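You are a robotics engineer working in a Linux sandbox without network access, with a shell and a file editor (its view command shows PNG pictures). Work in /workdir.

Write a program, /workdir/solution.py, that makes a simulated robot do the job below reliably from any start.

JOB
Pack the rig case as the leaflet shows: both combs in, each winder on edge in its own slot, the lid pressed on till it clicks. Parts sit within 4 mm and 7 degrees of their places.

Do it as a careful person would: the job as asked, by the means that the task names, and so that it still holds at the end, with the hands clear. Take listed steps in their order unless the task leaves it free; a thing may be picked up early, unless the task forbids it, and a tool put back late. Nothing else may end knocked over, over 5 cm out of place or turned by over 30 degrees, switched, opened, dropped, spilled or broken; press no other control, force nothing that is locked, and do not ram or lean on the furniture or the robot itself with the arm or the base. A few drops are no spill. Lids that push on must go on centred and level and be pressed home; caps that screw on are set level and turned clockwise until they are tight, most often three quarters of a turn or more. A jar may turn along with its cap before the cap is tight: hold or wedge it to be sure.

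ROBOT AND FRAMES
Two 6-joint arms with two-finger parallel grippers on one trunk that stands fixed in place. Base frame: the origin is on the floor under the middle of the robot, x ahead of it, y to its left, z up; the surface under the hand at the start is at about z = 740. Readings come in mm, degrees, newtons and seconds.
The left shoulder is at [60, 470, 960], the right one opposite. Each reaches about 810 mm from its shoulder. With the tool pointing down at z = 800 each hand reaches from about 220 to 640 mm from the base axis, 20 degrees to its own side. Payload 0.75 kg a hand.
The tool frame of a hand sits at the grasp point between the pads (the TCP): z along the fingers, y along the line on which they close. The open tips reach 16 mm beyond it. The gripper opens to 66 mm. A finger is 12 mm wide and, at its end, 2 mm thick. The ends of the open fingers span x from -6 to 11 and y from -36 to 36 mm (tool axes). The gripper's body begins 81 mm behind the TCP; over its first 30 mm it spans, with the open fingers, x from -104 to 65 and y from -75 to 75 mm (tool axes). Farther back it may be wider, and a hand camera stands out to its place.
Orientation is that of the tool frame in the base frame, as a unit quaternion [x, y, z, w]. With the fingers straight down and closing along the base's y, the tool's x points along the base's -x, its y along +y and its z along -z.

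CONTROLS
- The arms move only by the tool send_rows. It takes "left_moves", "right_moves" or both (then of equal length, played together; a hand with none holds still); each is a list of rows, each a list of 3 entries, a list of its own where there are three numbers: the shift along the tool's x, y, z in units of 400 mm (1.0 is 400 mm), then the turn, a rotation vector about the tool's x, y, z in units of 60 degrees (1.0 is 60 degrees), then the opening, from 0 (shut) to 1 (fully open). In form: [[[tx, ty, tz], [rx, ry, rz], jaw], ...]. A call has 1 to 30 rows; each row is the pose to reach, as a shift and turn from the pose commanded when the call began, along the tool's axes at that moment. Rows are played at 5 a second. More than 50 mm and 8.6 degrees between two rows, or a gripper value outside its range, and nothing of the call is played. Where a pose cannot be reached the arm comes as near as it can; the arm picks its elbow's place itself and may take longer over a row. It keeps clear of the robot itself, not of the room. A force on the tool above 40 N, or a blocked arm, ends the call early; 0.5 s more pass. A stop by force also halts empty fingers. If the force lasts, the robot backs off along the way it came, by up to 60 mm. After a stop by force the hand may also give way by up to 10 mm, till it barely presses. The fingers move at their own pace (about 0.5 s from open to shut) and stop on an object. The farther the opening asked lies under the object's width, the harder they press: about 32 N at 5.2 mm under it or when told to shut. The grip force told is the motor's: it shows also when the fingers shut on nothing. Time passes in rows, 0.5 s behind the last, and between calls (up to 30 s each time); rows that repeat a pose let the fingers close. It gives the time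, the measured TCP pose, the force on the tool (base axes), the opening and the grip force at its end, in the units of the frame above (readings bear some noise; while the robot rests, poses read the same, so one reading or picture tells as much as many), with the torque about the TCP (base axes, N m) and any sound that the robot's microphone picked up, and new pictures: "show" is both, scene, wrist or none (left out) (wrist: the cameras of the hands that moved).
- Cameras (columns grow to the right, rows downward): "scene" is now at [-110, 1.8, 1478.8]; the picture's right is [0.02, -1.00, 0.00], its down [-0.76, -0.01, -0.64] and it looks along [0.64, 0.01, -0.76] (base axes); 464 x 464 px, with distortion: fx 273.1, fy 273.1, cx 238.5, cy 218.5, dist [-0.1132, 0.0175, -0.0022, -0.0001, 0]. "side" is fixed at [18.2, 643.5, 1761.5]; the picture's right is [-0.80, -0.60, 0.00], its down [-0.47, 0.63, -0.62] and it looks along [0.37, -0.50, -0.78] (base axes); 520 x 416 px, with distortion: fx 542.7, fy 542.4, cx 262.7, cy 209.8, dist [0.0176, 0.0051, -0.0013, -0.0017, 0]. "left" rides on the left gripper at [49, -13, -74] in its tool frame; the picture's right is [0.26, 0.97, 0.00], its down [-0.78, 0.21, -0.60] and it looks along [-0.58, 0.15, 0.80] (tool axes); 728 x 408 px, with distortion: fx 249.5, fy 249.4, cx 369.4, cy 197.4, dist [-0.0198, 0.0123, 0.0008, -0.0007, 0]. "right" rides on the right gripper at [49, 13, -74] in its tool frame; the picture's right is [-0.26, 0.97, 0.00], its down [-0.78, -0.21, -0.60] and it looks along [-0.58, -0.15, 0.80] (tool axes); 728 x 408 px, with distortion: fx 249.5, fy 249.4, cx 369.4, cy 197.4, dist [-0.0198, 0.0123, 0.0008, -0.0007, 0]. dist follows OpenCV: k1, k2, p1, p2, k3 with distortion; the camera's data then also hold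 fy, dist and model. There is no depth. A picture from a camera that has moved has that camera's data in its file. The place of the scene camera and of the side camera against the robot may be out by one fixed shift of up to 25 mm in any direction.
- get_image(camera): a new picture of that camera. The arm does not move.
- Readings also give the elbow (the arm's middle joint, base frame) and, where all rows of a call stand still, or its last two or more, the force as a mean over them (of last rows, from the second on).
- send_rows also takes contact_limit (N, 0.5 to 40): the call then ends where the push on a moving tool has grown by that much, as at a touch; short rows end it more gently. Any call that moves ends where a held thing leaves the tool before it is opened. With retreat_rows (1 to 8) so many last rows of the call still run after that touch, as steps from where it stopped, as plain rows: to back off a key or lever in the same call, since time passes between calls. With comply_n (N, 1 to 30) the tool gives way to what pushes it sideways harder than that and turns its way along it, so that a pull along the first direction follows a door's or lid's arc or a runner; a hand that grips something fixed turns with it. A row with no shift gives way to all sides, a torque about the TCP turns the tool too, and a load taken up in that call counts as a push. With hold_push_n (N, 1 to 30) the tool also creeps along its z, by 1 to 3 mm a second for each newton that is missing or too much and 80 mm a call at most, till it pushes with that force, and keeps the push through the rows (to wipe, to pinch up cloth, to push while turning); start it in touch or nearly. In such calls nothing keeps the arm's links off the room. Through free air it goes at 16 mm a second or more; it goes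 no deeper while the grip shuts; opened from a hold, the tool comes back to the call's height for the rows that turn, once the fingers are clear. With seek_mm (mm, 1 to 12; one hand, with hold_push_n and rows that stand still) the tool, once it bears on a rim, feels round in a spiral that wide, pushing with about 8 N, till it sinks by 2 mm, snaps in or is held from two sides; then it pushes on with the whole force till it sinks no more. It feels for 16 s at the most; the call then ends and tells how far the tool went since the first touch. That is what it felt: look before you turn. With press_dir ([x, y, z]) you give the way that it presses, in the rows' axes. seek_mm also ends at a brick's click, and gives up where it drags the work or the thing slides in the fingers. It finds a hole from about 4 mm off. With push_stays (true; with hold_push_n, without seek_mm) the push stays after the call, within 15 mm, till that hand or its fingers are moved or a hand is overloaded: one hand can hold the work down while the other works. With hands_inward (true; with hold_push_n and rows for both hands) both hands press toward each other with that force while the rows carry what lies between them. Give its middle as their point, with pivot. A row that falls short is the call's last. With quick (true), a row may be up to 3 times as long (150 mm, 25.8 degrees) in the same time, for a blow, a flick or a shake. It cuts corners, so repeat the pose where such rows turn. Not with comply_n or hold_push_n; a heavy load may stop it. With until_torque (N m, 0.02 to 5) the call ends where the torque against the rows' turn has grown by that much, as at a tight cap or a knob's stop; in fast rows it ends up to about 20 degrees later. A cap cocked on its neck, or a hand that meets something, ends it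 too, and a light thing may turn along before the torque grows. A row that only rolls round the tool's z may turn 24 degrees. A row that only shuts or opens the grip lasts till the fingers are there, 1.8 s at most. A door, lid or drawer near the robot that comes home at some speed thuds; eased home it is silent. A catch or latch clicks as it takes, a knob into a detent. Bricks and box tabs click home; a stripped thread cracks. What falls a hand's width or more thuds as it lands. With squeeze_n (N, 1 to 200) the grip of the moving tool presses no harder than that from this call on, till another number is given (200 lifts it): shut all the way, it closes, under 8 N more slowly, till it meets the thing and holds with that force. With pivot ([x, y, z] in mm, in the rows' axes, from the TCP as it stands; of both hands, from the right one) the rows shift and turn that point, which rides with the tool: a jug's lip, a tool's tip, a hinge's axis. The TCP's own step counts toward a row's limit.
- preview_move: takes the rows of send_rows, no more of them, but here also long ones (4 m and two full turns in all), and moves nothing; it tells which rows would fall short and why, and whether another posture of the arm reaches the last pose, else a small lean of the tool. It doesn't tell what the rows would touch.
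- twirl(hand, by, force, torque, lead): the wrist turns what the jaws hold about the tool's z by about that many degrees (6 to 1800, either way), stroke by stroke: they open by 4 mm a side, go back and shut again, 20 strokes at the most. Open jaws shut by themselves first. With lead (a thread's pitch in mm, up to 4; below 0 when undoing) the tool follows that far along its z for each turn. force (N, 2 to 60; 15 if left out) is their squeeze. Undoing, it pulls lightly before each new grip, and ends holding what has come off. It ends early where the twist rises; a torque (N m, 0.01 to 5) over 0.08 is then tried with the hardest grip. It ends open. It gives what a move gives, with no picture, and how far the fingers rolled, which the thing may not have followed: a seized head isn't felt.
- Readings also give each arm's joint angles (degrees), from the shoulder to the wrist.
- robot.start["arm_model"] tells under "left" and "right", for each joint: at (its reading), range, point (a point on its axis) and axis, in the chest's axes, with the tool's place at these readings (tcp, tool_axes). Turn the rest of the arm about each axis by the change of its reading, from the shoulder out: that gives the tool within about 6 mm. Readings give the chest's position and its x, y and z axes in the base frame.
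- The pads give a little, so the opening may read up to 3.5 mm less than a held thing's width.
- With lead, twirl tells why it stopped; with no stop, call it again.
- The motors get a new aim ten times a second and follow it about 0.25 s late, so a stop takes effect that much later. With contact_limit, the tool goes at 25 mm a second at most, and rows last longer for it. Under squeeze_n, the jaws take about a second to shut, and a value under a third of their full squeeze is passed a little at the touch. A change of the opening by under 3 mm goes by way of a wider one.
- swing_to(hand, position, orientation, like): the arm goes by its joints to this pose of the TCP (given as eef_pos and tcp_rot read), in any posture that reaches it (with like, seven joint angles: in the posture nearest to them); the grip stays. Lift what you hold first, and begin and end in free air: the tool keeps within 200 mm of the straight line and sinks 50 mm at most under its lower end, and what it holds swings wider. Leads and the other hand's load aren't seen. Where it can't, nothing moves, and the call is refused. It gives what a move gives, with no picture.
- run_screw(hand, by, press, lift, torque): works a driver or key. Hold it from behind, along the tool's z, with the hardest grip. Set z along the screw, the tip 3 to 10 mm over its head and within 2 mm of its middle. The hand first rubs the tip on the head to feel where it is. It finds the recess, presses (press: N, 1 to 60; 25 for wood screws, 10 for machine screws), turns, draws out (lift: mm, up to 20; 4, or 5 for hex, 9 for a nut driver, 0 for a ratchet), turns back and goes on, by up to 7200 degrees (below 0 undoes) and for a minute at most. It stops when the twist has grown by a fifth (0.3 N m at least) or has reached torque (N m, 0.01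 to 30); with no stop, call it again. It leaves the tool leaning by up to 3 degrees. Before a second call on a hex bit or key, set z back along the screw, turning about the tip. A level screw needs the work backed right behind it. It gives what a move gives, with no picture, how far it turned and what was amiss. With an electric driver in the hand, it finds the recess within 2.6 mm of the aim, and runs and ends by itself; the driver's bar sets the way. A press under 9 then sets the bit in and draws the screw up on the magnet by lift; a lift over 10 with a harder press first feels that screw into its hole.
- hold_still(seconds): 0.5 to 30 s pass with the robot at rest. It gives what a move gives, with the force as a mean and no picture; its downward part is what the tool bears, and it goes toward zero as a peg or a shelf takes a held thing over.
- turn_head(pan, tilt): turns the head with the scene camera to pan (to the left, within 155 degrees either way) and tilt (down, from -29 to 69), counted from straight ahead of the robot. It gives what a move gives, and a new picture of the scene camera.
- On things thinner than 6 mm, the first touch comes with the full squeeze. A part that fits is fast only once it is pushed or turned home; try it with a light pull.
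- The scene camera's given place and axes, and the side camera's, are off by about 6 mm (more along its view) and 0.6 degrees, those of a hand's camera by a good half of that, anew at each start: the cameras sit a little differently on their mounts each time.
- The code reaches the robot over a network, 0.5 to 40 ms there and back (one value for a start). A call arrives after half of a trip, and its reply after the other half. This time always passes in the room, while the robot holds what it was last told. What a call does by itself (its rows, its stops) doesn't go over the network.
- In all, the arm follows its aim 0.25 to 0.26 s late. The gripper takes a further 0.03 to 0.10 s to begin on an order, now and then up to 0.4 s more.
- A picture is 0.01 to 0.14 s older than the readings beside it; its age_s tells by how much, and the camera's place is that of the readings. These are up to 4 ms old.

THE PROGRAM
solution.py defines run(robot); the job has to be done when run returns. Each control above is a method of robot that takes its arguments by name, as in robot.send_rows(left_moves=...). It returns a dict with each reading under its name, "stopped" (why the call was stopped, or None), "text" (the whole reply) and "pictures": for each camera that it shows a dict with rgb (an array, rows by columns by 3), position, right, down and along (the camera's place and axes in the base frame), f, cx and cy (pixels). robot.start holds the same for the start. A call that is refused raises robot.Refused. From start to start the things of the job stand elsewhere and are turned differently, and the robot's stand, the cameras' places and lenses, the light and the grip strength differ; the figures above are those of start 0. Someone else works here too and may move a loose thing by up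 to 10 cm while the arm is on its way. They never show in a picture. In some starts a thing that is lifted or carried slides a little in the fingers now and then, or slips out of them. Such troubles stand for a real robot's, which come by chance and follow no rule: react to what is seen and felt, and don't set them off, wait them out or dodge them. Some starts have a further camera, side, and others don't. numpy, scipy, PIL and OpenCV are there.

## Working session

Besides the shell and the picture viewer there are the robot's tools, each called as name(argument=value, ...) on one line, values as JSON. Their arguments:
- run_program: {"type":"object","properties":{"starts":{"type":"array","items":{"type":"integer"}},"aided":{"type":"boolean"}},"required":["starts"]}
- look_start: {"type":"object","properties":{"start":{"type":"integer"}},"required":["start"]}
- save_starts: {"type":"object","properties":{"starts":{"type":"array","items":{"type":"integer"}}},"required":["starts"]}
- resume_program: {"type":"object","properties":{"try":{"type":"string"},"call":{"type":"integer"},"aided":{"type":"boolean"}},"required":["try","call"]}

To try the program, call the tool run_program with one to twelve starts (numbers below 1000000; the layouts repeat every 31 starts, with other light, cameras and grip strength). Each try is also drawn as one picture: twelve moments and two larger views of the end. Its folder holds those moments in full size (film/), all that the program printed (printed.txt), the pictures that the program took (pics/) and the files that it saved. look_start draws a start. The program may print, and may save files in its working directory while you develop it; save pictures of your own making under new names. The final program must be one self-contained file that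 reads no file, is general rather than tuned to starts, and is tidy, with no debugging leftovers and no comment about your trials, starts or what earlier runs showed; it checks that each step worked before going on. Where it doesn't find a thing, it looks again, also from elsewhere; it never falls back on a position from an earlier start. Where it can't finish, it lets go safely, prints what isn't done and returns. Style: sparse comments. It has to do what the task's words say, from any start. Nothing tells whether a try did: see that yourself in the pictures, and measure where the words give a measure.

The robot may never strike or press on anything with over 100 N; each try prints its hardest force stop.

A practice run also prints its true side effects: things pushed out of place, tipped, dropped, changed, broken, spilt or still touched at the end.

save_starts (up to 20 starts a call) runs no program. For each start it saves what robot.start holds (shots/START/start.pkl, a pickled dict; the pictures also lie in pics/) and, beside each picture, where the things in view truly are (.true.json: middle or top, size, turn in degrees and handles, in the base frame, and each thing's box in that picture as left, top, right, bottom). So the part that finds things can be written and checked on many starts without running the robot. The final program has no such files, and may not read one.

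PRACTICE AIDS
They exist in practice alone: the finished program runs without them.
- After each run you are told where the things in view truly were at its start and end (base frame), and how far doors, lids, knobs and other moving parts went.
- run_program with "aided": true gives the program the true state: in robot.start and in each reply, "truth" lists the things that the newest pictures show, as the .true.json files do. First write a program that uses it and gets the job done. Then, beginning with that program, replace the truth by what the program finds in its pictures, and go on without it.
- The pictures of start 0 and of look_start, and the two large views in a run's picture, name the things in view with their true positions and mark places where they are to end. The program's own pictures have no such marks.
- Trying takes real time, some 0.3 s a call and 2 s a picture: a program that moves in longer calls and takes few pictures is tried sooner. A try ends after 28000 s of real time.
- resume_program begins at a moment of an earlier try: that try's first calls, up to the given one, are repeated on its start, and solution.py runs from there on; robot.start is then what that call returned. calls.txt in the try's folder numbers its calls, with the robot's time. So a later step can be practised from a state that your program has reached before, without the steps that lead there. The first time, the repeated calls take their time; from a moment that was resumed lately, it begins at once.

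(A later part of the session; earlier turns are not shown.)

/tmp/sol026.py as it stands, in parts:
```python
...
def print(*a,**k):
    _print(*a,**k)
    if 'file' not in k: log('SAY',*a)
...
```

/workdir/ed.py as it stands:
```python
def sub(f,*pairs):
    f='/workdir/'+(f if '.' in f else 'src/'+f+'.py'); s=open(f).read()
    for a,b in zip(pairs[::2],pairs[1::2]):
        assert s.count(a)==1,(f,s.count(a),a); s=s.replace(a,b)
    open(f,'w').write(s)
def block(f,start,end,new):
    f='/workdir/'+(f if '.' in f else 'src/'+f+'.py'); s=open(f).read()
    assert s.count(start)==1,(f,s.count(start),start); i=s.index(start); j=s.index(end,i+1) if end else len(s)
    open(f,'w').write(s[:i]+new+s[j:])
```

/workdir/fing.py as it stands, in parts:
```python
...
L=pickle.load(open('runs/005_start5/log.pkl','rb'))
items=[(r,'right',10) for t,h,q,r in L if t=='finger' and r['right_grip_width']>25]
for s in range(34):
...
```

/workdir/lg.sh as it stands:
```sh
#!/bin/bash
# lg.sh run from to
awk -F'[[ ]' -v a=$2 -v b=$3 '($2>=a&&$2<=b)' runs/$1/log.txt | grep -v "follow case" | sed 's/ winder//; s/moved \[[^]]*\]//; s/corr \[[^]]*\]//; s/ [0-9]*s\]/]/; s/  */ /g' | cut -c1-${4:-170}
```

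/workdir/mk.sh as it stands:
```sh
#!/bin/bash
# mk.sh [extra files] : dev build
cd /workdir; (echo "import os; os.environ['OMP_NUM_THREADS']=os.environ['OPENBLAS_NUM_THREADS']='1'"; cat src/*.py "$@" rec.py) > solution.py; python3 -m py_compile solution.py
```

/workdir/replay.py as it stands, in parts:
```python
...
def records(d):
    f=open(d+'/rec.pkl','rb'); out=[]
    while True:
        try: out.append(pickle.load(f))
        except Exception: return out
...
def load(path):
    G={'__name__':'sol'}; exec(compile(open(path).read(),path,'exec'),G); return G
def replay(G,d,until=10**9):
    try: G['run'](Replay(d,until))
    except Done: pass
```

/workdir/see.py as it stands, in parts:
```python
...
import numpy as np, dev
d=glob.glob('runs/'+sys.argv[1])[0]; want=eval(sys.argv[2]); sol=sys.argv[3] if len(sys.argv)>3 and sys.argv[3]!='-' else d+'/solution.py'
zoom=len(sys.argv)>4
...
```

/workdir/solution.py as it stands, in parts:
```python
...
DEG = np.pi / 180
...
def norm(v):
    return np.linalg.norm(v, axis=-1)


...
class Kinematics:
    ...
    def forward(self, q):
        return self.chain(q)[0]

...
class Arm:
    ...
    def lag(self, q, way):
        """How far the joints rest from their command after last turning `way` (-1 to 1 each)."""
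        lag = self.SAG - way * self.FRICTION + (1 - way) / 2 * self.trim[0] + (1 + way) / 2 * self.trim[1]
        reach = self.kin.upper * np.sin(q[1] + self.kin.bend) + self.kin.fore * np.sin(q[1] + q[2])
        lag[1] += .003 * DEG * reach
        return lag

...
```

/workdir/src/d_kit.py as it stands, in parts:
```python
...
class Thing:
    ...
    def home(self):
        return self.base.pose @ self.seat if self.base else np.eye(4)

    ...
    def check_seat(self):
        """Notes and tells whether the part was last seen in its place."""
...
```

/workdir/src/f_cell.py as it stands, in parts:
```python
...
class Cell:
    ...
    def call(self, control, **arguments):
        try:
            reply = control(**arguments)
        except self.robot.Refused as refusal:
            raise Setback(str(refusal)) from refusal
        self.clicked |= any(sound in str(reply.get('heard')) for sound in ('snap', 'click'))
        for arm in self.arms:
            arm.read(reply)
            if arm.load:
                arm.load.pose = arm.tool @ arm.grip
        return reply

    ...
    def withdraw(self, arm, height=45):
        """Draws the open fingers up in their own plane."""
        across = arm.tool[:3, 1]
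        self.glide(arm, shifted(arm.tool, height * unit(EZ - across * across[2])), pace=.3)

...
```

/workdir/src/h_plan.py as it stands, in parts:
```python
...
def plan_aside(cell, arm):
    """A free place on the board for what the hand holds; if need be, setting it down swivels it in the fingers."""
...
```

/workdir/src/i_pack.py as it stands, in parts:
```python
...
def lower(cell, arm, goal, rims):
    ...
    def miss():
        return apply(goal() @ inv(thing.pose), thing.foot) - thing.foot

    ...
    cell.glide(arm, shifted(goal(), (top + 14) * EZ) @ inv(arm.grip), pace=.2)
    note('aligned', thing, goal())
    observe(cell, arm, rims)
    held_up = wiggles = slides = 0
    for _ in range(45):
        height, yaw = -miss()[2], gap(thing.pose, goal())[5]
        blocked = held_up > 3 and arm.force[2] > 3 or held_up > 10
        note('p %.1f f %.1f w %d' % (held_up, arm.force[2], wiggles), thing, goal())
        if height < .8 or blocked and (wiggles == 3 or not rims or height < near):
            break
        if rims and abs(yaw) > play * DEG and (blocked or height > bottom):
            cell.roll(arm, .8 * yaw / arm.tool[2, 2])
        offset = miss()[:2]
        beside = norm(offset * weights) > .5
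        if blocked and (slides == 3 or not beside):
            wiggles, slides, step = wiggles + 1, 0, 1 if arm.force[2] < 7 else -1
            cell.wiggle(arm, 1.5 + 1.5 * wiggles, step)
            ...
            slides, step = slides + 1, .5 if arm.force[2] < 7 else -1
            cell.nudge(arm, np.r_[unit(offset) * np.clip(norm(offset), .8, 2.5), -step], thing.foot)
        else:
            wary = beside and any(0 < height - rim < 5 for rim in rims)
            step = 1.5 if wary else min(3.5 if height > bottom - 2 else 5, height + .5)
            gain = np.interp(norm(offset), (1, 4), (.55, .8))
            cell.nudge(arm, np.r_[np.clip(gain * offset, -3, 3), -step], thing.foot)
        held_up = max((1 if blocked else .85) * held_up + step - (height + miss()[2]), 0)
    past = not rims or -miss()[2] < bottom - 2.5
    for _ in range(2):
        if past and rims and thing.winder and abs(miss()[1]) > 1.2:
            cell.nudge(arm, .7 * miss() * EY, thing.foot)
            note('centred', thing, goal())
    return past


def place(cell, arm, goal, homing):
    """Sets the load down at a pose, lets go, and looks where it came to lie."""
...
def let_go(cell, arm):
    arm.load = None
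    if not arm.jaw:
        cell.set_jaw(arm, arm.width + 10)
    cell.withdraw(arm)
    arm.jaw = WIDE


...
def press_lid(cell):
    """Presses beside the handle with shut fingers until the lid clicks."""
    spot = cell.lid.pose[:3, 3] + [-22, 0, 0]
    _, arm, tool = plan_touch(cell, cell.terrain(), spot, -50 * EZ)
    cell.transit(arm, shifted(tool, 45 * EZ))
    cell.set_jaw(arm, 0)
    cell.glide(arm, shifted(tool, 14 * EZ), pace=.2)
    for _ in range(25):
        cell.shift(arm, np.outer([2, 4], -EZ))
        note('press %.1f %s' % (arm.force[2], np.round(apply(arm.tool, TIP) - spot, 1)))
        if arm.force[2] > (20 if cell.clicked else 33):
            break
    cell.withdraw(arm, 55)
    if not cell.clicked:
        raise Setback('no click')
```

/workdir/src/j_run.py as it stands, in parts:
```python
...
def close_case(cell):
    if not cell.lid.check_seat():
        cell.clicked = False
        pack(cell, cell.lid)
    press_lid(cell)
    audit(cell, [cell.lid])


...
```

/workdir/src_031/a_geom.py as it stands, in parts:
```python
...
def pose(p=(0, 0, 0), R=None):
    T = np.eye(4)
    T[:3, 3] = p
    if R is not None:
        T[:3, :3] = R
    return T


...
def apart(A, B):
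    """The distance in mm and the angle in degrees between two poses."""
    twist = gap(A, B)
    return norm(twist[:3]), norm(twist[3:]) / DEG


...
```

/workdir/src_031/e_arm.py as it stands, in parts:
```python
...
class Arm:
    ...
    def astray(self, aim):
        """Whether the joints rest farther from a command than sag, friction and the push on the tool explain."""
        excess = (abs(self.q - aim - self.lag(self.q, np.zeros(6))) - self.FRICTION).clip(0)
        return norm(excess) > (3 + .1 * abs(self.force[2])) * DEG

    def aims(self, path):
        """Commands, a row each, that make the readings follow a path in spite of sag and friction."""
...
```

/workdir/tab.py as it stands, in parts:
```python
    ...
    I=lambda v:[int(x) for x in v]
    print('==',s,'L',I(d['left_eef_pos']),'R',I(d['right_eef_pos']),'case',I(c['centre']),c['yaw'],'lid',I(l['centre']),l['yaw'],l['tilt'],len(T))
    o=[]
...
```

```bash
cd /workdir && for r in 033_start15510 033_start24810; do grep -B14 -A3 "SAY lid" runs/$r/log.txt | grep -v "follow case" | sed 's/ winder//; s/  */ /g' | cut -c1-170; grep "PLAN lid" runs/$r/log.txt | cut -c1-170; done; grep -h "pickmiss" runs/033_*/log.txt | tr -d '[]' | python3 -c "
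import sys,numpy as np
A=np.array([[float(l.split()[i]) for i in (3,4,5,7,9)] for l in sys.stdin])
np.set_printoptions(precision=1,suppress=True)
for s in range(4):
    B=A[A[:,0]==s]; print(s,len(B),np.percentile(abs(B[:,1]),[50,90,99,100]),np.percentile(B[:,2],[0,5,50,95,100]),np.sort((B[:,3]-B[:,4])/2-abs(B[:,1]))[:8])
"
```

```text
[491 710s] aligned off [-0.2 -1.6 15.9 -0.6 0.2 -0.2]
[492 710s] look right n 388 share 0.98 corr [-0.1 -0.1 -0. -0. 0. -0. ] w 11.4
[492 710s] follow comb False 16 1.0 moved [-0. -0.1 0. 0. 0. 0. ] 
[492 710s] follow lid True 493 0.86 moved [-0.4 -0.1 0.1 -0. -0.3 0. ] 
[492 710s] p 0.0 f 1.5 w 0 off [-1. -1.9 15.7 -0.6 -0.1 -0.3]
[494 712s] p 0.7 f 0.6 w 0 off [-0. -0.7 12.9 -0.7 0. 0.1]
[495 713s] p 0.8 f 0.5 w 0 off [0.6 0.6 9.6 -0.6 -0. 0.1]
[496 714s] p 2.0 f 1.5 w 0 off [0.5 0.6 9.4 -0.6 0. 0.1]
[497 715s] p 1.8 f 2.0 w 0 off [0. 0.5 8. -0.7 0.1 0.1]
[498 716s] p 1.0 f 1.9 w 0 off [0.2 0.6 4. -0.7 0.1 0.2]
[499 717s] p 4.8 f 4.6 w 0 off [0.3 0.6 3.4 -0.7 0.1 0.3]
[501 719s] p 5.2 f 5.3 w 0 off [0.5 0.7 3.4 -0.7 0. 0.3]
[502 720s] p 5.6 f 5.7 w 0 off [0.6 0.8 3.3 -0.7 -0. 0.3]
[503 720s] p 6.0 f 7.0 w 0 off [0.6 0.9 3.2 -0.6 -0. 0.3]
[504 721s] SAY lid: out of reach
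[505 723s] PLAN lid at [0.9 1. 46.3] right home cost 2.98 face 0 pad [-12. 0. 16.2] pitch 48.0 skew [0. 0. 0.] goal [0.3 0. 43.1] lean 0.02
[507 726s] look right n 407 share 0.86 corr [0.2 -0.2 0.1 -0.1 0. -0. ] w 66.0
[507 726s] follow lid True 586 0.84 moved [-0.6 -1.1 1.1 0.3 -0.1 -0.3] 
[476 685s] PLAN lid at [10.4 -334.1 25.6] right home cost 7.43 face 0 pad [-12. 0. 16.2] pitch 40.0 skew [5. 0.3 8. ] goal [0. -0. 43.1] lean 0.02
[505 723s] PLAN lid at [0.9 1. 46.3] right home cost 2.98 face 0 pad [-12. 0. 16.2] pitch 48.0 skew [0. 0. 0.] goal [0.3 0. 43.1] lean 0.02
[537 804s] follow comb False 14 1.0 moved [0.1 -0. -0. -0. 0. -0. ] 
[537 804s] follow lid True 546 0.9 moved [-0. -0.3 -0.1 0.3 0.1 -0. ] 
[538 806s] aligned off [-2.2 -2.5 13.7 -0.6 0.7 -0. ]
[539 807s] look right n 349 share 0.97 corr [0.2 -0. -0.1 -0. 0. -0. ] w 11.5
[539 807s] follow comb False 16 1.0 moved [0.3 0.2 -0. -0. 0. -0. ] 
[539 807s] follow lid True 486 0.85 moved [-0.2 0.1 0. -0. -0.1 0. ] 
[539 807s] p 0.0 f 1.0 w 0 off [-2.4 -2.6 12. -0.7 0.8 0.1]
[540 808s] p 3.0 f 0.3 w 0 off [0.7 0.6 11.5 -0.5 0.6 0.1]
[541 809s] p 3.8 f 1.2 w 0 off [1.1 0.9 9.3 -0.5 0.6 0.1]
[542 810s] p 3.5 f 1.9 w 0 off [0.8 0.7 8. -0.6 0.7 0.2]
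[543 811s] p 3.0 f 2.0 w 0 off [1.2 0.8 6.6 -0.5 0.5 0.2]
[544 812s] p 0.7 f 1.8 w 0 off [1.1 0.7 3.2 -0.6 0.7 0.2]
[545 813s] p 1.8 f 4.2 w 0 off [0.8 0.1 0.7 -0.2 0.8 0.4]
[546 815s] EXTRA heard snap
[546 815s] SAY lid: out of reach
[551 825s] press 4.3 [4.1 3.1 13.4]
[552 826s] press 3.9 [4.4 2.5 9.3]
[553 827s] press 4.0 [4.3 2.7 5.8]
[524 780s] PLAN lid at [9.8 -333.8 25.8] right home cost 7.45 face 0 pad [-12. 0. 16.2] pitch 40.0 skew [5. 0.3 8. ] goal [0.6 0. 43. ] lean 0.01
0 217 [0.7 2.  4.2 5.4] [-12.8 -10.1  -7.3  -4.3  -0.5] [-0.4  0.8  2.7  3.   3.   3.4  3.7  3.8]
1 217 [0.6 2.  4.  4.8] [-11.   -9.6  -8.   -5.9  -4.6] [0.2 2.6 2.7 3.  3.3 3.3 3.3 3.9]
2 217 [0.6 1.7 2.6 3. ] [-7.7 -5.4 -3.7 -1.7  1.5] [1.6 1.9 2.  2.5 2.9 3.  3.8 5. ]
3 217 [0.5 1.3 2.5 2.7] [-3.6 -1.6 -0.1  2.   4.1] [2.  2.9 3.  3.2 3.3 4.  4.2 4.5]
```

```bash
cd /workdir && grep -h "EXTRA" runs/0*/log.txt | awk '{$1="";$2="";print}' | cut -c1-50 | sort | uniq -c | sort -rn | head; for r in runs/0[23]*/; do [ -f $r/log.txt ] && n=$(grep -c "heard snap" $r/log.txt) && [ $n -gt 1 ] && echo $r $n; done; PYTHONPATH=. python3 - <<'E'
from ed import *
sub('f_cell',"self.clicked |= any(","self.clicked |= self.due is self.lid and any(")
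sub('i_pack',"        if height < .8 or blocked and","        if height < .8 or cell.clicked or blocked and",
"    past = not rims or -miss()","    past = cell.clicked or not rims or -miss()",
"            if arm.load:\n                cell.withdraw(arm, 30)","            if arm.load and not cell.clicked:\n                cell.withdraw(arm, 30)",
"spot = cell.lid.pose[:3, 3] +","spot = cell.lid.home[:3, 3] +")
sub('j_run',"""    if not cell.lid.check_seat():
        cell.clicked = False
""","""    if not (cell.clicked or cell.lid.check_seat()):
""")
E
./mk.sh
```

```text
   1020   EXTRA stops so far 1, the hardest at 40 N
    490   EXTRA every row is in reach
    108   EXTRA heard snap
      1   EXTRA stopped in row 6 (right hand) the held thi
      1   EXTRA stopped in row 6 (left hand) the force on 
      1   EXTRA stopped in row 16 (right hand) the held th
      1   EXTRA stopped in row 1 (right hand) the held thi
      1   EXTRA stopped in row 1 (left hand) the force on 
      1   EXTRA heard pop
runs/026_start9328/ 2
```

```bash
cd /workdir && ./lg.sh 032_start9310 0 9999 | grep -n "SAY" ; n=$(grep -m1 "SAY lid" runs/032_start9310/log.txt | cut -d' ' -f1 | tr -d '['); ./lg.sh 032_start9310 $((n-22)) $((n+25)) | cut -c1-150
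```

```text
157:[163] SAY long green: does not sit right
666:[659] SAY lid: the arm fell short
671:[664] SAY lid: not where it was
716:[712] SAY The case is packed and its lid has clicked.
[639] look right n 431 share 0.85 w 66.0
[639] follow short blue True 79 0.94 
[639] released off [-0.1 0.2 -0.1 -1.4 -0.4 0.1]
[641] look right n 412 share 0.75 w 66.0
[641] confirm long red 147 0.93
[641] confirm long yellow 150 0.94
[641] confirm long blue 86 0.91
[641] confirm short red 68 0.88
[641] confirm short orange 87 0.95
[641] confirm short green 94 0.82
[641] confirm short blue 86 0.74
[644] look left n 511 share 0.86 w 66.0
[644] follow comb False 15 0.71 
[644] confirm long orange 154 0.90
[644] confirm long green 141 0.91
[647] look right n 403 share 0.84 w 66.0
[647] follow comb False 0 0.0 
[647] follow comb False 41 0.46 
[647] confirm short yellow 97 0.90
[647] PLAN lid at [11.2 -334.9 24.4] right home cost 6.28 face 0 pad [-12. 0. 16.2] pitch 40.0 skew [5. 0.3 8. ] goal [-0.2 -0.4 42.9] lean 0.03
[649] look right n 414 share 0.94 w 66.0
[649] follow lid True 773 0.85 
[653] look right n 221 share 0.91 w 28.9
[653] follow lid True 463 0.69 
[655] grasp off [1.5 -0.9 -0.5 -0.3 0.3 0.2]
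[658] look right n 283 share 0.9 w 11.5
[658] follow lid True 477 0.8 
[658] held [-2. 0. -1.]
[659] SAY lid: the arm fell short
[661] PLAN lid at [2.9 -0.2 141.9] right home cost 4.32 face 0 pad [-12. 0. 16.2] pitch 48.0 skew [-5. -0. -0.] goal [-0.2 -0.4 42.9] lean 0.03
[664] look right n 479 share 0.88 w 65.5
[664] settled off [0. 0. -77.3 0. 0. 0. ]
[664] follow lid False 240 0.42 
[664] SAY lid: not where it was
[669] look right n 650 share 0.85 w 65.5
[669] identify lid 0.49
[669] PLAN lid at [5. -0.6 45.5] left home cost 5.23 face 0 pad [12. 0. 16.2] pitch 48.0 skew [0. 0. 8.] goal [-0.2 -0.4 42.9] lean 0.03
[672] look left n 322 share 0.89 w 66.0
[672] follow lid True 663 0.91 
[676] look left n 304 share 0.94 w 28.9
[676] follow lid True 395 0.82 
[677] grasp off [-0.5 -0.3 -0. -0.5 -0.2 0.5]
[679] move left err [-0.2 1.3 -9.9 0.6 0.7 -0.1] dq*10 [0.7 12.1 -8. 4. 4.5 -3. ] q [-33. 61. 44. -43. 54. -105.]
[680] look left n 354 share 0.92 w 11.2
[680] follow lid True 406 0.85 
[680] held [0. 1. -1.]
[682] look left n 286 share 0.91 w 11.2
[682] follow comb False 10 1.0 
[682] follow lid True 354 0.74 
[683] move left err [-1.5 2.8 -6.5 0.8 0.6 -0.3] dq*10 [1. 4.6 -0.8 6.4 6. -3.1] q [-33. 63. 41. -44. 58. -99.]
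[683] aligned off [-1.8 3.1 13.2 0.8 0.6 -0.3]
[684] look left n 316 share 0.89 w 11.2
[684] follow comb False 11 1.0 
[684] follow lid True 394 0.84 
[684] p 0.0 f 2.0 w 0 off [-2. 1.5 12.5 1. 0.7 -0.4]
```

```bash
cd /workdir && python3 - <<'E'
from replay import *
L=records('runs/032_start9310')
for i in range(656,664):
    n,k,r=L[i]
    print(i,n,r['right_eef_pos'],r['right_grip_width'],r['right_ft_force'],r['right_joint angles'], len(k.get('right_moves',[])), r['text'][:260].replace('\n',' | '))
L=records('runs/033_start24810')
for i in range(544,551):
    n,k,r=L[i]
    print(i,n,r['right_eef_pos'],r['right_grip_width'],r['right_ft_force'],r['right_joint angles'], len(k.get('right_moves',[])))
E
cat runs/032_start9310/printed.txt; grep -l "fell short" runs/0[23]*/printed.txt;  cat runs/02[4-6]*/printed.txt runs/03*/printed.txt | sed 's/.*winder:/winder:/' | cut -c1-50 | sort | uniq -c | sort -rn
```

```text
656 send_rows [545.5, -349.6, 799.3] 11.8 [1.6, -1.1, 3.4] [6.6, 30.0, 0.0, 112.6, 87.2, 18.7, 76.2] 1 t: 954.5 | left_eef_pos: [473.9, 472.6, 1081.0] | left_tcp_rot: [-0.315, 0.937, -0.047, 0.14] | left_ft_force: [4.4, 0.0, 0.8] | left_mean force: [4.9, -0.02, 0.39] | left_ft_torque: [-0.04, -0.06, 0.06] | left_grip_width: 66.0 | left_grip_force: 0.1 | left_joint angles: [-0.
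657 send_rows [544.2, -349.5, 848.6] 11.5 [-0.9, -0.4, -8.6] [6.7, 22.8, 0.0, 112.2, 65.2, 20.4, 99.4] 9 t: 956.9 | left_eef_pos: [473.8, 472.6, 1081.2] | left_tcp_rot: [-0.315, 0.937, -0.047, 0.14] | left_ft_force: [4.3, 0.1, 0.0] | left_ft_torque: [0.0, -0.08, 0.02] | left_grip_width: 66.0 | left_grip_force: 0.0 | left_joint angles: [-0.4, -0.8, 0.0, 88.6, 0.2, 75.2, 36.7] | l
658 send_rows [544.4, -349.1, 849.5] 11.5 [1.0, 0.8, -7.6] [6.7, 22.7, 0.0, 112.2, 65.2, 20.4, 99.4] 1 t: 957.6 | left_eef_pos: [473.7, 472.7, 1081.3] | left_tcp_rot: [-0.315, 0.937, -0.047, 0.14] | left_ft_force: [4.0, 0.6, 0.0] | left_mean force: [4.44, 0.06, -0.27] | left_ft_torque: [0.03, -0.04, 0.05] | left_grip_width: 66.0 | left_grip_force: 0.0 | left_joint angles: [-0.
659 send_rows [555.8, -31.2, 863.9] 11.4 [-22.7, -14.1, -0.9] [31.7, 61.4, 0.0, 35.3, 37.9, 66.4, 112.2] 12 t: 960.9 | left_eef_pos: [473.6, 472.6, 1081.7] | left_tcp_rot: [-0.315, 0.937, -0.047, 0.141] | left_ft_force: [3.3, 0.0, -1.1] | left_ft_torque: [-0.03, -0.05, 0.04] | left_grip_width: 66.0 | left_grip_force: 0.1 | left_joint angles: [-0.4, -0.8, 0.0, 88.6, 0.2, 75.2, 36.
660 send_rows [560.8, -27.5, 916.9] 11.4 [-10.5, -6.2, -5.0] [31.8, 61.4, 0.0, 25.5, 36.2, 72.8, 116.9] 5 t: 962.6 | left_eef_pos: [473.5, 472.6, 1081.9] | left_tcp_rot: [-0.315, 0.937, -0.047, 0.141] | left_ft_force: [4.1, -0.3, -0.4] | left_ft_torque: [-0.03, -0.06, 0.0] | left_grip_width: 66.0 | left_grip_force: 0.2 | left_joint angles: [-0.4, -0.9, 0.0, 88.6, 0.2, 75.2, 36.
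661 send_rows [561.7, -26.8, 929.2] 21.4 [-15.0, -8.2, -2.8] [31.8, 61.4, 0.0, 23.3, 36.0, 73.9, 117.8] 1 t: 963.5 | left_eef_pos: [473.5, 472.6, 1082.0] | left_tcp_rot: [-0.315, 0.937, -0.048, 0.141] | left_ft_force: [3.0, -0.7, -0.1] | left_mean force: [3.71, 0.05, -0.08] | left_ft_torque: [0.0, -0.03, 0.08] | left_grip_width: 66.0 | left_grip_force: 0.1 | left_joint angles: [-
662 swing_to [561.2, -26.9, 933.8] 21.4 [-1.1, -0.8, -6.5] [31.8, 61.1, 0.0, 23.1, 35.9, 74.3, 117.9] 0 t: 965.0 | left_eef_pos: [473.4, 472.6, 1082.1] | left_tcp_rot: [-0.315, 0.937, -0.048, 0.141] | left_ft_force: [2.9, -0.6, 0.9] | left_ft_torque: [-0.04, -0.02, -0.01] | left_grip_width: 66.0 | left_grip_force: 0.1 | left_joint angles: [-0.4, -0.9, 0.0, 88.6, 0.2, 75.2, 36
663 send_rows [558.5, -29.5, 966.8] 65.5 [22.6, 13.1, 1.1] [31.1, 48.3, 0.0, 45.0, 43.4, 60.4, 105.7] 5 t: 966.6 | left_eef_pos: [473.4, 472.6, 1082.2] | left_tcp_rot: [-0.315, 0.937, -0.048, 0.141] | left_ft_force: [3.0, 0.1, 0.4] | left_ft_torque: [-0.03, -0.01, 0.04] | left_grip_width: 66.0 | left_grip_force: 0.2 | left_joint angles: [-0.4, -0.9, 0.0, 88.6, 0.2, 75.2, 36.7
544 send_rows [559.7, -24.6, 821.4] 11.5 [-11.8, -6.3, 1.8] [32.3, 69.5, 0.0, 26.7, 36.4, 67.4, 114.0] 2
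545 send_rows [559.5, -25.4, 818.7] 11.8 [12.2, 5.7, 4.2] [32.1, 69.4, 0.0, 27.5, 37.1, 66.9, 113.1] 2
546 send_rows [559.6, -25.4, 818.8] 21.7 [-4.3, -4.1, 0.3] [32.1, 69.4, 0.0, 27.5, 37.1, 67.0, 113.1] 1
547 send_rows [546.6, -17.2, 851.3] 21.7 [22.1, 17.5, -2.2] [38.4, 57.3, 0.0, 41.5, 18.4, 57.6, 57.8] 12
548 send_rows [536.0, -5.8, 860.2] 21.7 [13.8, 13.6, -2.6] [44.2, 51.6, 0.0, 51.1, 0.4, 47.2, 4.6] 12
549 send_rows [535.9, -5.8, 860.5] 0.0 [13.5, 13.0, -3.3] [44.2, 51.6, 0.0, 51.2, 0.3, 47.2, 4.5] 1
550 send_rows [536.6, -5.5, 827.8] 0.0 [1.3, 1.0, 4.0] [44.2, 54.4, 0.0, 52.2, 0.4, 43.6, 4.1] 6
long green winder: does not sit right
lid: the arm fell short
lid: not where it was
The case is packed and its lid has clicked.
runs/025_start6204/printed.txt
runs/032_start9310/printed.txt
     59 The case is packed and its lid has clicked.
      9 winder: no grasp in reach
      9 winder: does not sit right
      6 winder: the fingers missed it
      6 comb: not where it was
      4 winder: not where it was
      3 winder: not seen between the fingers
      3 winder: not found
      2 lid: slipped out of the fingers
      2 lid: out of reach
      2 lid: not where it was
      2 comb: slipped out of the fingers
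      2 comb: not seen between the fingers
      2 Stopped: gave up on the long orange winder. Not in
      1 winder: the arm fell short
      1 winder: stopped in row 1 (left hand): the force on
      1 winder: not where it was set down
      1 winder: not seen in the hand
      1 winder: does not go in
      1 lid: the arm fell short
      1 lid: not seen between the fingers
      1 Stopped: the leaflet cannot be read. Not in place:
      1 Stopped: gave up on the comb. Not in place: comb, 
```

```bash
cd /workdir && export OMP_NUM_THREADS=1; cat > tast.py <<'E'
import sys
from replay import *
import numpy as np
np.set_printoptions(precision=1,suppress=True,linewidth=200)
for d in sys.argv[1:]:
    G=load(d+'/solution.py'); DEG=G['DEG']; o=G['Arm'].astray
    def f(s,aim):
        dq=s.q-aim-s.lag(s.q,np.zeros(6)); ex=np.sign(dq)*(abs(dq)-s.FRICTION).clip(0)
        if np.linalg.norm(ex)>1.3*DEG: print(d[5:],G['Rec'].n,'q',s.q/DEG,'aim',aim/DEG,'ex %.1f'%(np.linalg.norm(ex)/DEG),'cart',G['tw'](G['gap'](s.kin.forward(aim+s.lag(s.q,np.zeros(6))),s.kin.forward(s.q))),'F',s.force[2],o(s,aim))
        return o(s,aim)
    G['Arm'].astray=f; G['_print']=lambda *a,**k:0
    replay(G,d)
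E
echo runs/032_start9310 runs/025_start6204 | xargs -P2 -n1 python3 tast.py; python3 - <<'E'
from replay import *
L=records('runs/032_start9310')
for i in (659,660,661): print(L[i][2]['text'][-420:].replace('\n',' | '))
E
```

```text
025_start6204 114 q [-32.1   9.6 122.5 -24.   67.6  -0.6] aim [-32.6  10.  123.1 -27.1  68.2  -3. ] ex 3.8 cart [13.2  6.2  4.9 -0.5 -4.1 -3.4] F 6.1 True
025_start6204 115 q [-30.9   5.7 121.6 -25.4  73.5  -4.4] aim [-30.5   3.4 120.3 -22.5  73.3  -1.9] ex 3.6 cart [-10.6  -5.6  -6.2   0.5   3.8   3.5] F -7.5 False
025_start6204 128 q [ 53.4  47.3  67.6 -39.7  34.7 -52.3] aim [ 53.6  43.8  68.  -40.8  34.5 -51.2] ex 1.5 cart [  0.4  -2.8 -19.6  -1.4   1.4  -0.1] F -5.2 False
025_start6204 129 q [ 53.4  47.3  67.7 -39.7  34.7 -52.3] aim [ 53.6  43.8  68.  -40.8  34.5 -51.2] ex 1.4 cart [  0.2  -2.8 -18.9  -1.3   1.3  -0. ] F -4.6 False
025_start6204 526 q [ -40.8   59.9   42.6  -36.1   54.  -116.6] aim [ -41.    60.2   40.5  -35.8   54.8 -117.5] ex 1.3 cart [ 2.3  0.9 13.4 -0.7 -1.1  0.1] F 2.2 False
025_start6204 611 q [43.7 56.6 50.7  1.2 43.4  4.1] aim [43.9 56.9 51.1  0.7 42.8  4.5] ex 1.6 cart [ 6.4  6.  34.6  2.1 -1.7 -0.1] F 14.1 False
025_start6204 612 q [43.8 56.7 50.8  1.2 42.7  4.1] aim [43.9 57.2 51.1  0.7 42.4  4.5] ex 1.8 cart [ 7.4  7.4 38.3  2.5 -2.1 -0.1] F 15.7 False
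025_start6204 613 q [43.8 56.7 50.8  1.2 42.4  4.1] aim [43.9 57.6 51.2  0.7 41.9  4.4] ex 2.1 cart [ 8.2  8.1 42.5  2.7 -2.3 -0. ] F 18.0 False
025_start6204 614 q [43.8 56.7 50.8  1.2 41.9  4.1] aim [43.9 58.  51.2  0.7 41.5  4.4] ex 2.4 cart [ 9.1  9.  46.4  2.9 -2.5 -0.1] F 20.9 False
032_start9310 4 q [ -32.7   43.3   55.   -17.1   66.5 -106.5] aim [ -32.7   43.5   53.1  -17.5   66.8 -106.9] ex 1.4 cart [-2.4  3.   9.1  0.1 -0.8 -0.3] F 0.5 False
032_start9310 25 q [16.2 53.9 49.5 32.6 33.5 91.3] aim [16.  53.1 50.4 33.5 32.3 90.3] ex 1.6 cart [ 1.7  3.4 18.7  0.2 -1.   0.3] F 3.5 False
032_start9310 242 q [-25.9  68.6  35.6 -41.4  58.9 -91.1] aim [-25.8  66.9  36.8 -41.2  58.6 -90.7] ex 1.4 cart [ 4.5 -4.  12.2 -1.  -0.8  0.2] F 4.3 False
032_start9310 525 q [-18.4  60.5  41.1 -27.7  62.6 -89.8] aim [-18.2  56.2  42.6 -28.   61.5 -89.3] ex 2.3 cart [ -2.9  -1.1 -19.4   0.7   1.9  -0.2] F -6.3 False
032_start9310 526 q [-18.4  60.4  41.  -27.7  62.6 -89.8] aim [-18.2  56.2  42.6 -28.   61.5 -89.3] ex 2.1 cart [ -2.7  -1.6 -17.9   0.6   1.7  -0.3] F -7.0 False
032_start9310 656 q [  6.6  30.  112.6  87.2  18.7  76.2] aim [  6.6  29.5 112.5  86.   18.9  77.5] ex 1.4 cart [ 4.6 -0.4  7.  -0.1 -1.2 -0.2] F 3.4 False
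032_start9310 659 q [ 31.7  61.4  35.3  37.9  66.4 112.2] aim [ 32.   62.3  30.8  37.5  68.2 113.7] ex 4.6 cart [-0.1 -3.9  7.   0.3 -0.8 -0.3] F -0.9 True
032_start9310 660 q [ 31.8  61.4  25.5  36.2  72.8 116.9] aim [ 31.6  57.9  29.9  36.6  70.8 115.7] ex 4.8 cart [ 1.8  3.9  7.9  0.3 -0.7  0.4] F -5.0 True
032_start9310 661 q [ 31.8  61.4  23.3  36.   73.9 117.8] aim [ 31.8  61.4  25.5  36.2  72.8 116.9] ex 2.5 cart [ 3.4  1.9 35.2  1.5 -2.5 -0.1] F -2.8 False
032_start9310 665 q [ 31.4  46.4  40.5  41.   64.9 110.9] aim [ 31.5  43.8  38.6  40.7  65.8 111.6] ex 1.4 cart [  1.7  -0.9 -18.5  -0.7   1.1  -0.3] F -7.0 False
032_start9310 706 q [-46.   57.8  48.8   2.9  42.8  -1.3] aim [-46.2  58.6  49.1   3.3  41.8  -1.9] ex 1.5 cart [ 5.4 -5.4 33.2 -1.8 -1.4 -0. ] F 14.2 False
032_start9310 707 q [-46.   57.9  48.8   2.9  42.3  -1.4] aim [-46.2  59.   49.2   3.3  41.4  -1.9] ex 1.7 cart [ 6.3 -6.3 36.4 -2.1 -1.6  0. ] F 16.7 False
032_start9310 708 q [-46.1  58.   48.9   3.   41.6  -1.5] aim [-46.2  59.3  49.2   3.3  41.   -1.9] ex 1.9 cart [ 7.4 -7.6 40.3 -2.5 -2.1  0. ] F 18.0 False
032_start9310 709 q [-46.1  58.   49.    3.1  41.4  -1.6] aim [-46.2  59.7  49.2   3.3  40.6  -2. ] ex 2.3 cart [ 7.7 -8.1 44.2 -2.6 -2.2  0.1] F 21.5 False
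, -0.255] | right_ft_force: [-22.7, -14.1, -0.9] | right_ft_torque: [0.14, -0.11, -0.18] | right_grip_width: 11.4 | right_grip_force: 32.9 | right_joint angles: [31.7, 61.4, 0.0, 35.3, 37.9, 66.4, 112.2] | right_elbow: [308.1, -315.9, 1051.0] | right joints allow a turn about the tool's z of: [60.0, -280.0] | chest position: [0.1, 0.0, 960.0] | chest axes: [[1.0, 0.0, 0.0], [0.0, 1.0, 0.0], [0.0, 0.0, 1.0]] | head pan, tilt: [0.1, 48.1]
4, -0.252] | right_ft_force: [-10.5, -6.2, -5.0] | right_ft_torque: [0.16, -0.15, -0.13] | right_grip_width: 11.4 | right_grip_force: 33.4 | right_joint angles: [31.8, 61.4, 0.0, 25.5, 36.2, 72.8, 116.9] | right_elbow: [308.1, -315.9, 1051.0] | right joints allow a turn about the tool's z of: [50.0, -290.0] | chest position: [0.1, 0.0, 960.0] | chest axes: [[1.0, 0.0, 0.0], [0.0, 1.0, 0.0], [0.0, 0.0, 1.0]] | head pan, tilt: [0.1, 48.1]
 -2.8] | right_mean force: [-12.06, -7.14, -3.93] | right_ft_torque: [0.17, -0.12, -0.14] | right_grip_width: 21.4 | right_grip_force: 0.0 | right_joint angles: [31.8, 61.4, 0.0, 23.3, 36.0, 73.9, 117.8] | right_elbow: [308.1, -315.9, 1051.0] | right joints allow a turn about the tool's z of: [50.0, -290.0] | chest position: [0.1, 0.0, 960.0] | chest axes: [[1.0, 0.0, 0.0], [0.0, 1.0, 0.0], [0.0, 0.0, 1.0]] | head pan, tilt: [0.1, 48.1]
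```

```bash
cd /workdir && export OMP_NUM_THREADS=1; PYTHONPATH=. python3 - <<'E'
from ed import *
block('e_arm',"    def astray(self, aim):","    def aims(",'''    def astray(self, aim):
        """Whether the arm rests farther from a command than sag, friction and the push on the tool explain."""
        rest = aim + self.lag(self.q, np.zeros(6))
        excess = norm((abs(self.q - rest) - self.FRICTION).clip(0)) / DEG
        mm, degrees = apart(self.kin.forward(rest), self.kin.forward(self.q))
        return excess > 3 + .1 * abs(self.force[2]) and (mm > 25 or degrees > 3)

''')
block('i_pack',"        with contextlib.suppress(Setback):\n            if arm.load and not cell.clicked","def press_lid",'''        for attempt in range(4):
            with contextlib.suppress(Setback):
                if arm.load and not cell.clicked and attempt < 3:
                    if not attempt:
                        cell.withdraw(arm, 30)
                    place(cell, arm, plan_aside(cell, arm), False)
                else:
                    let_go(cell, arm)
                break


''')
E
./mk.sh
```

```text
(no output)
```

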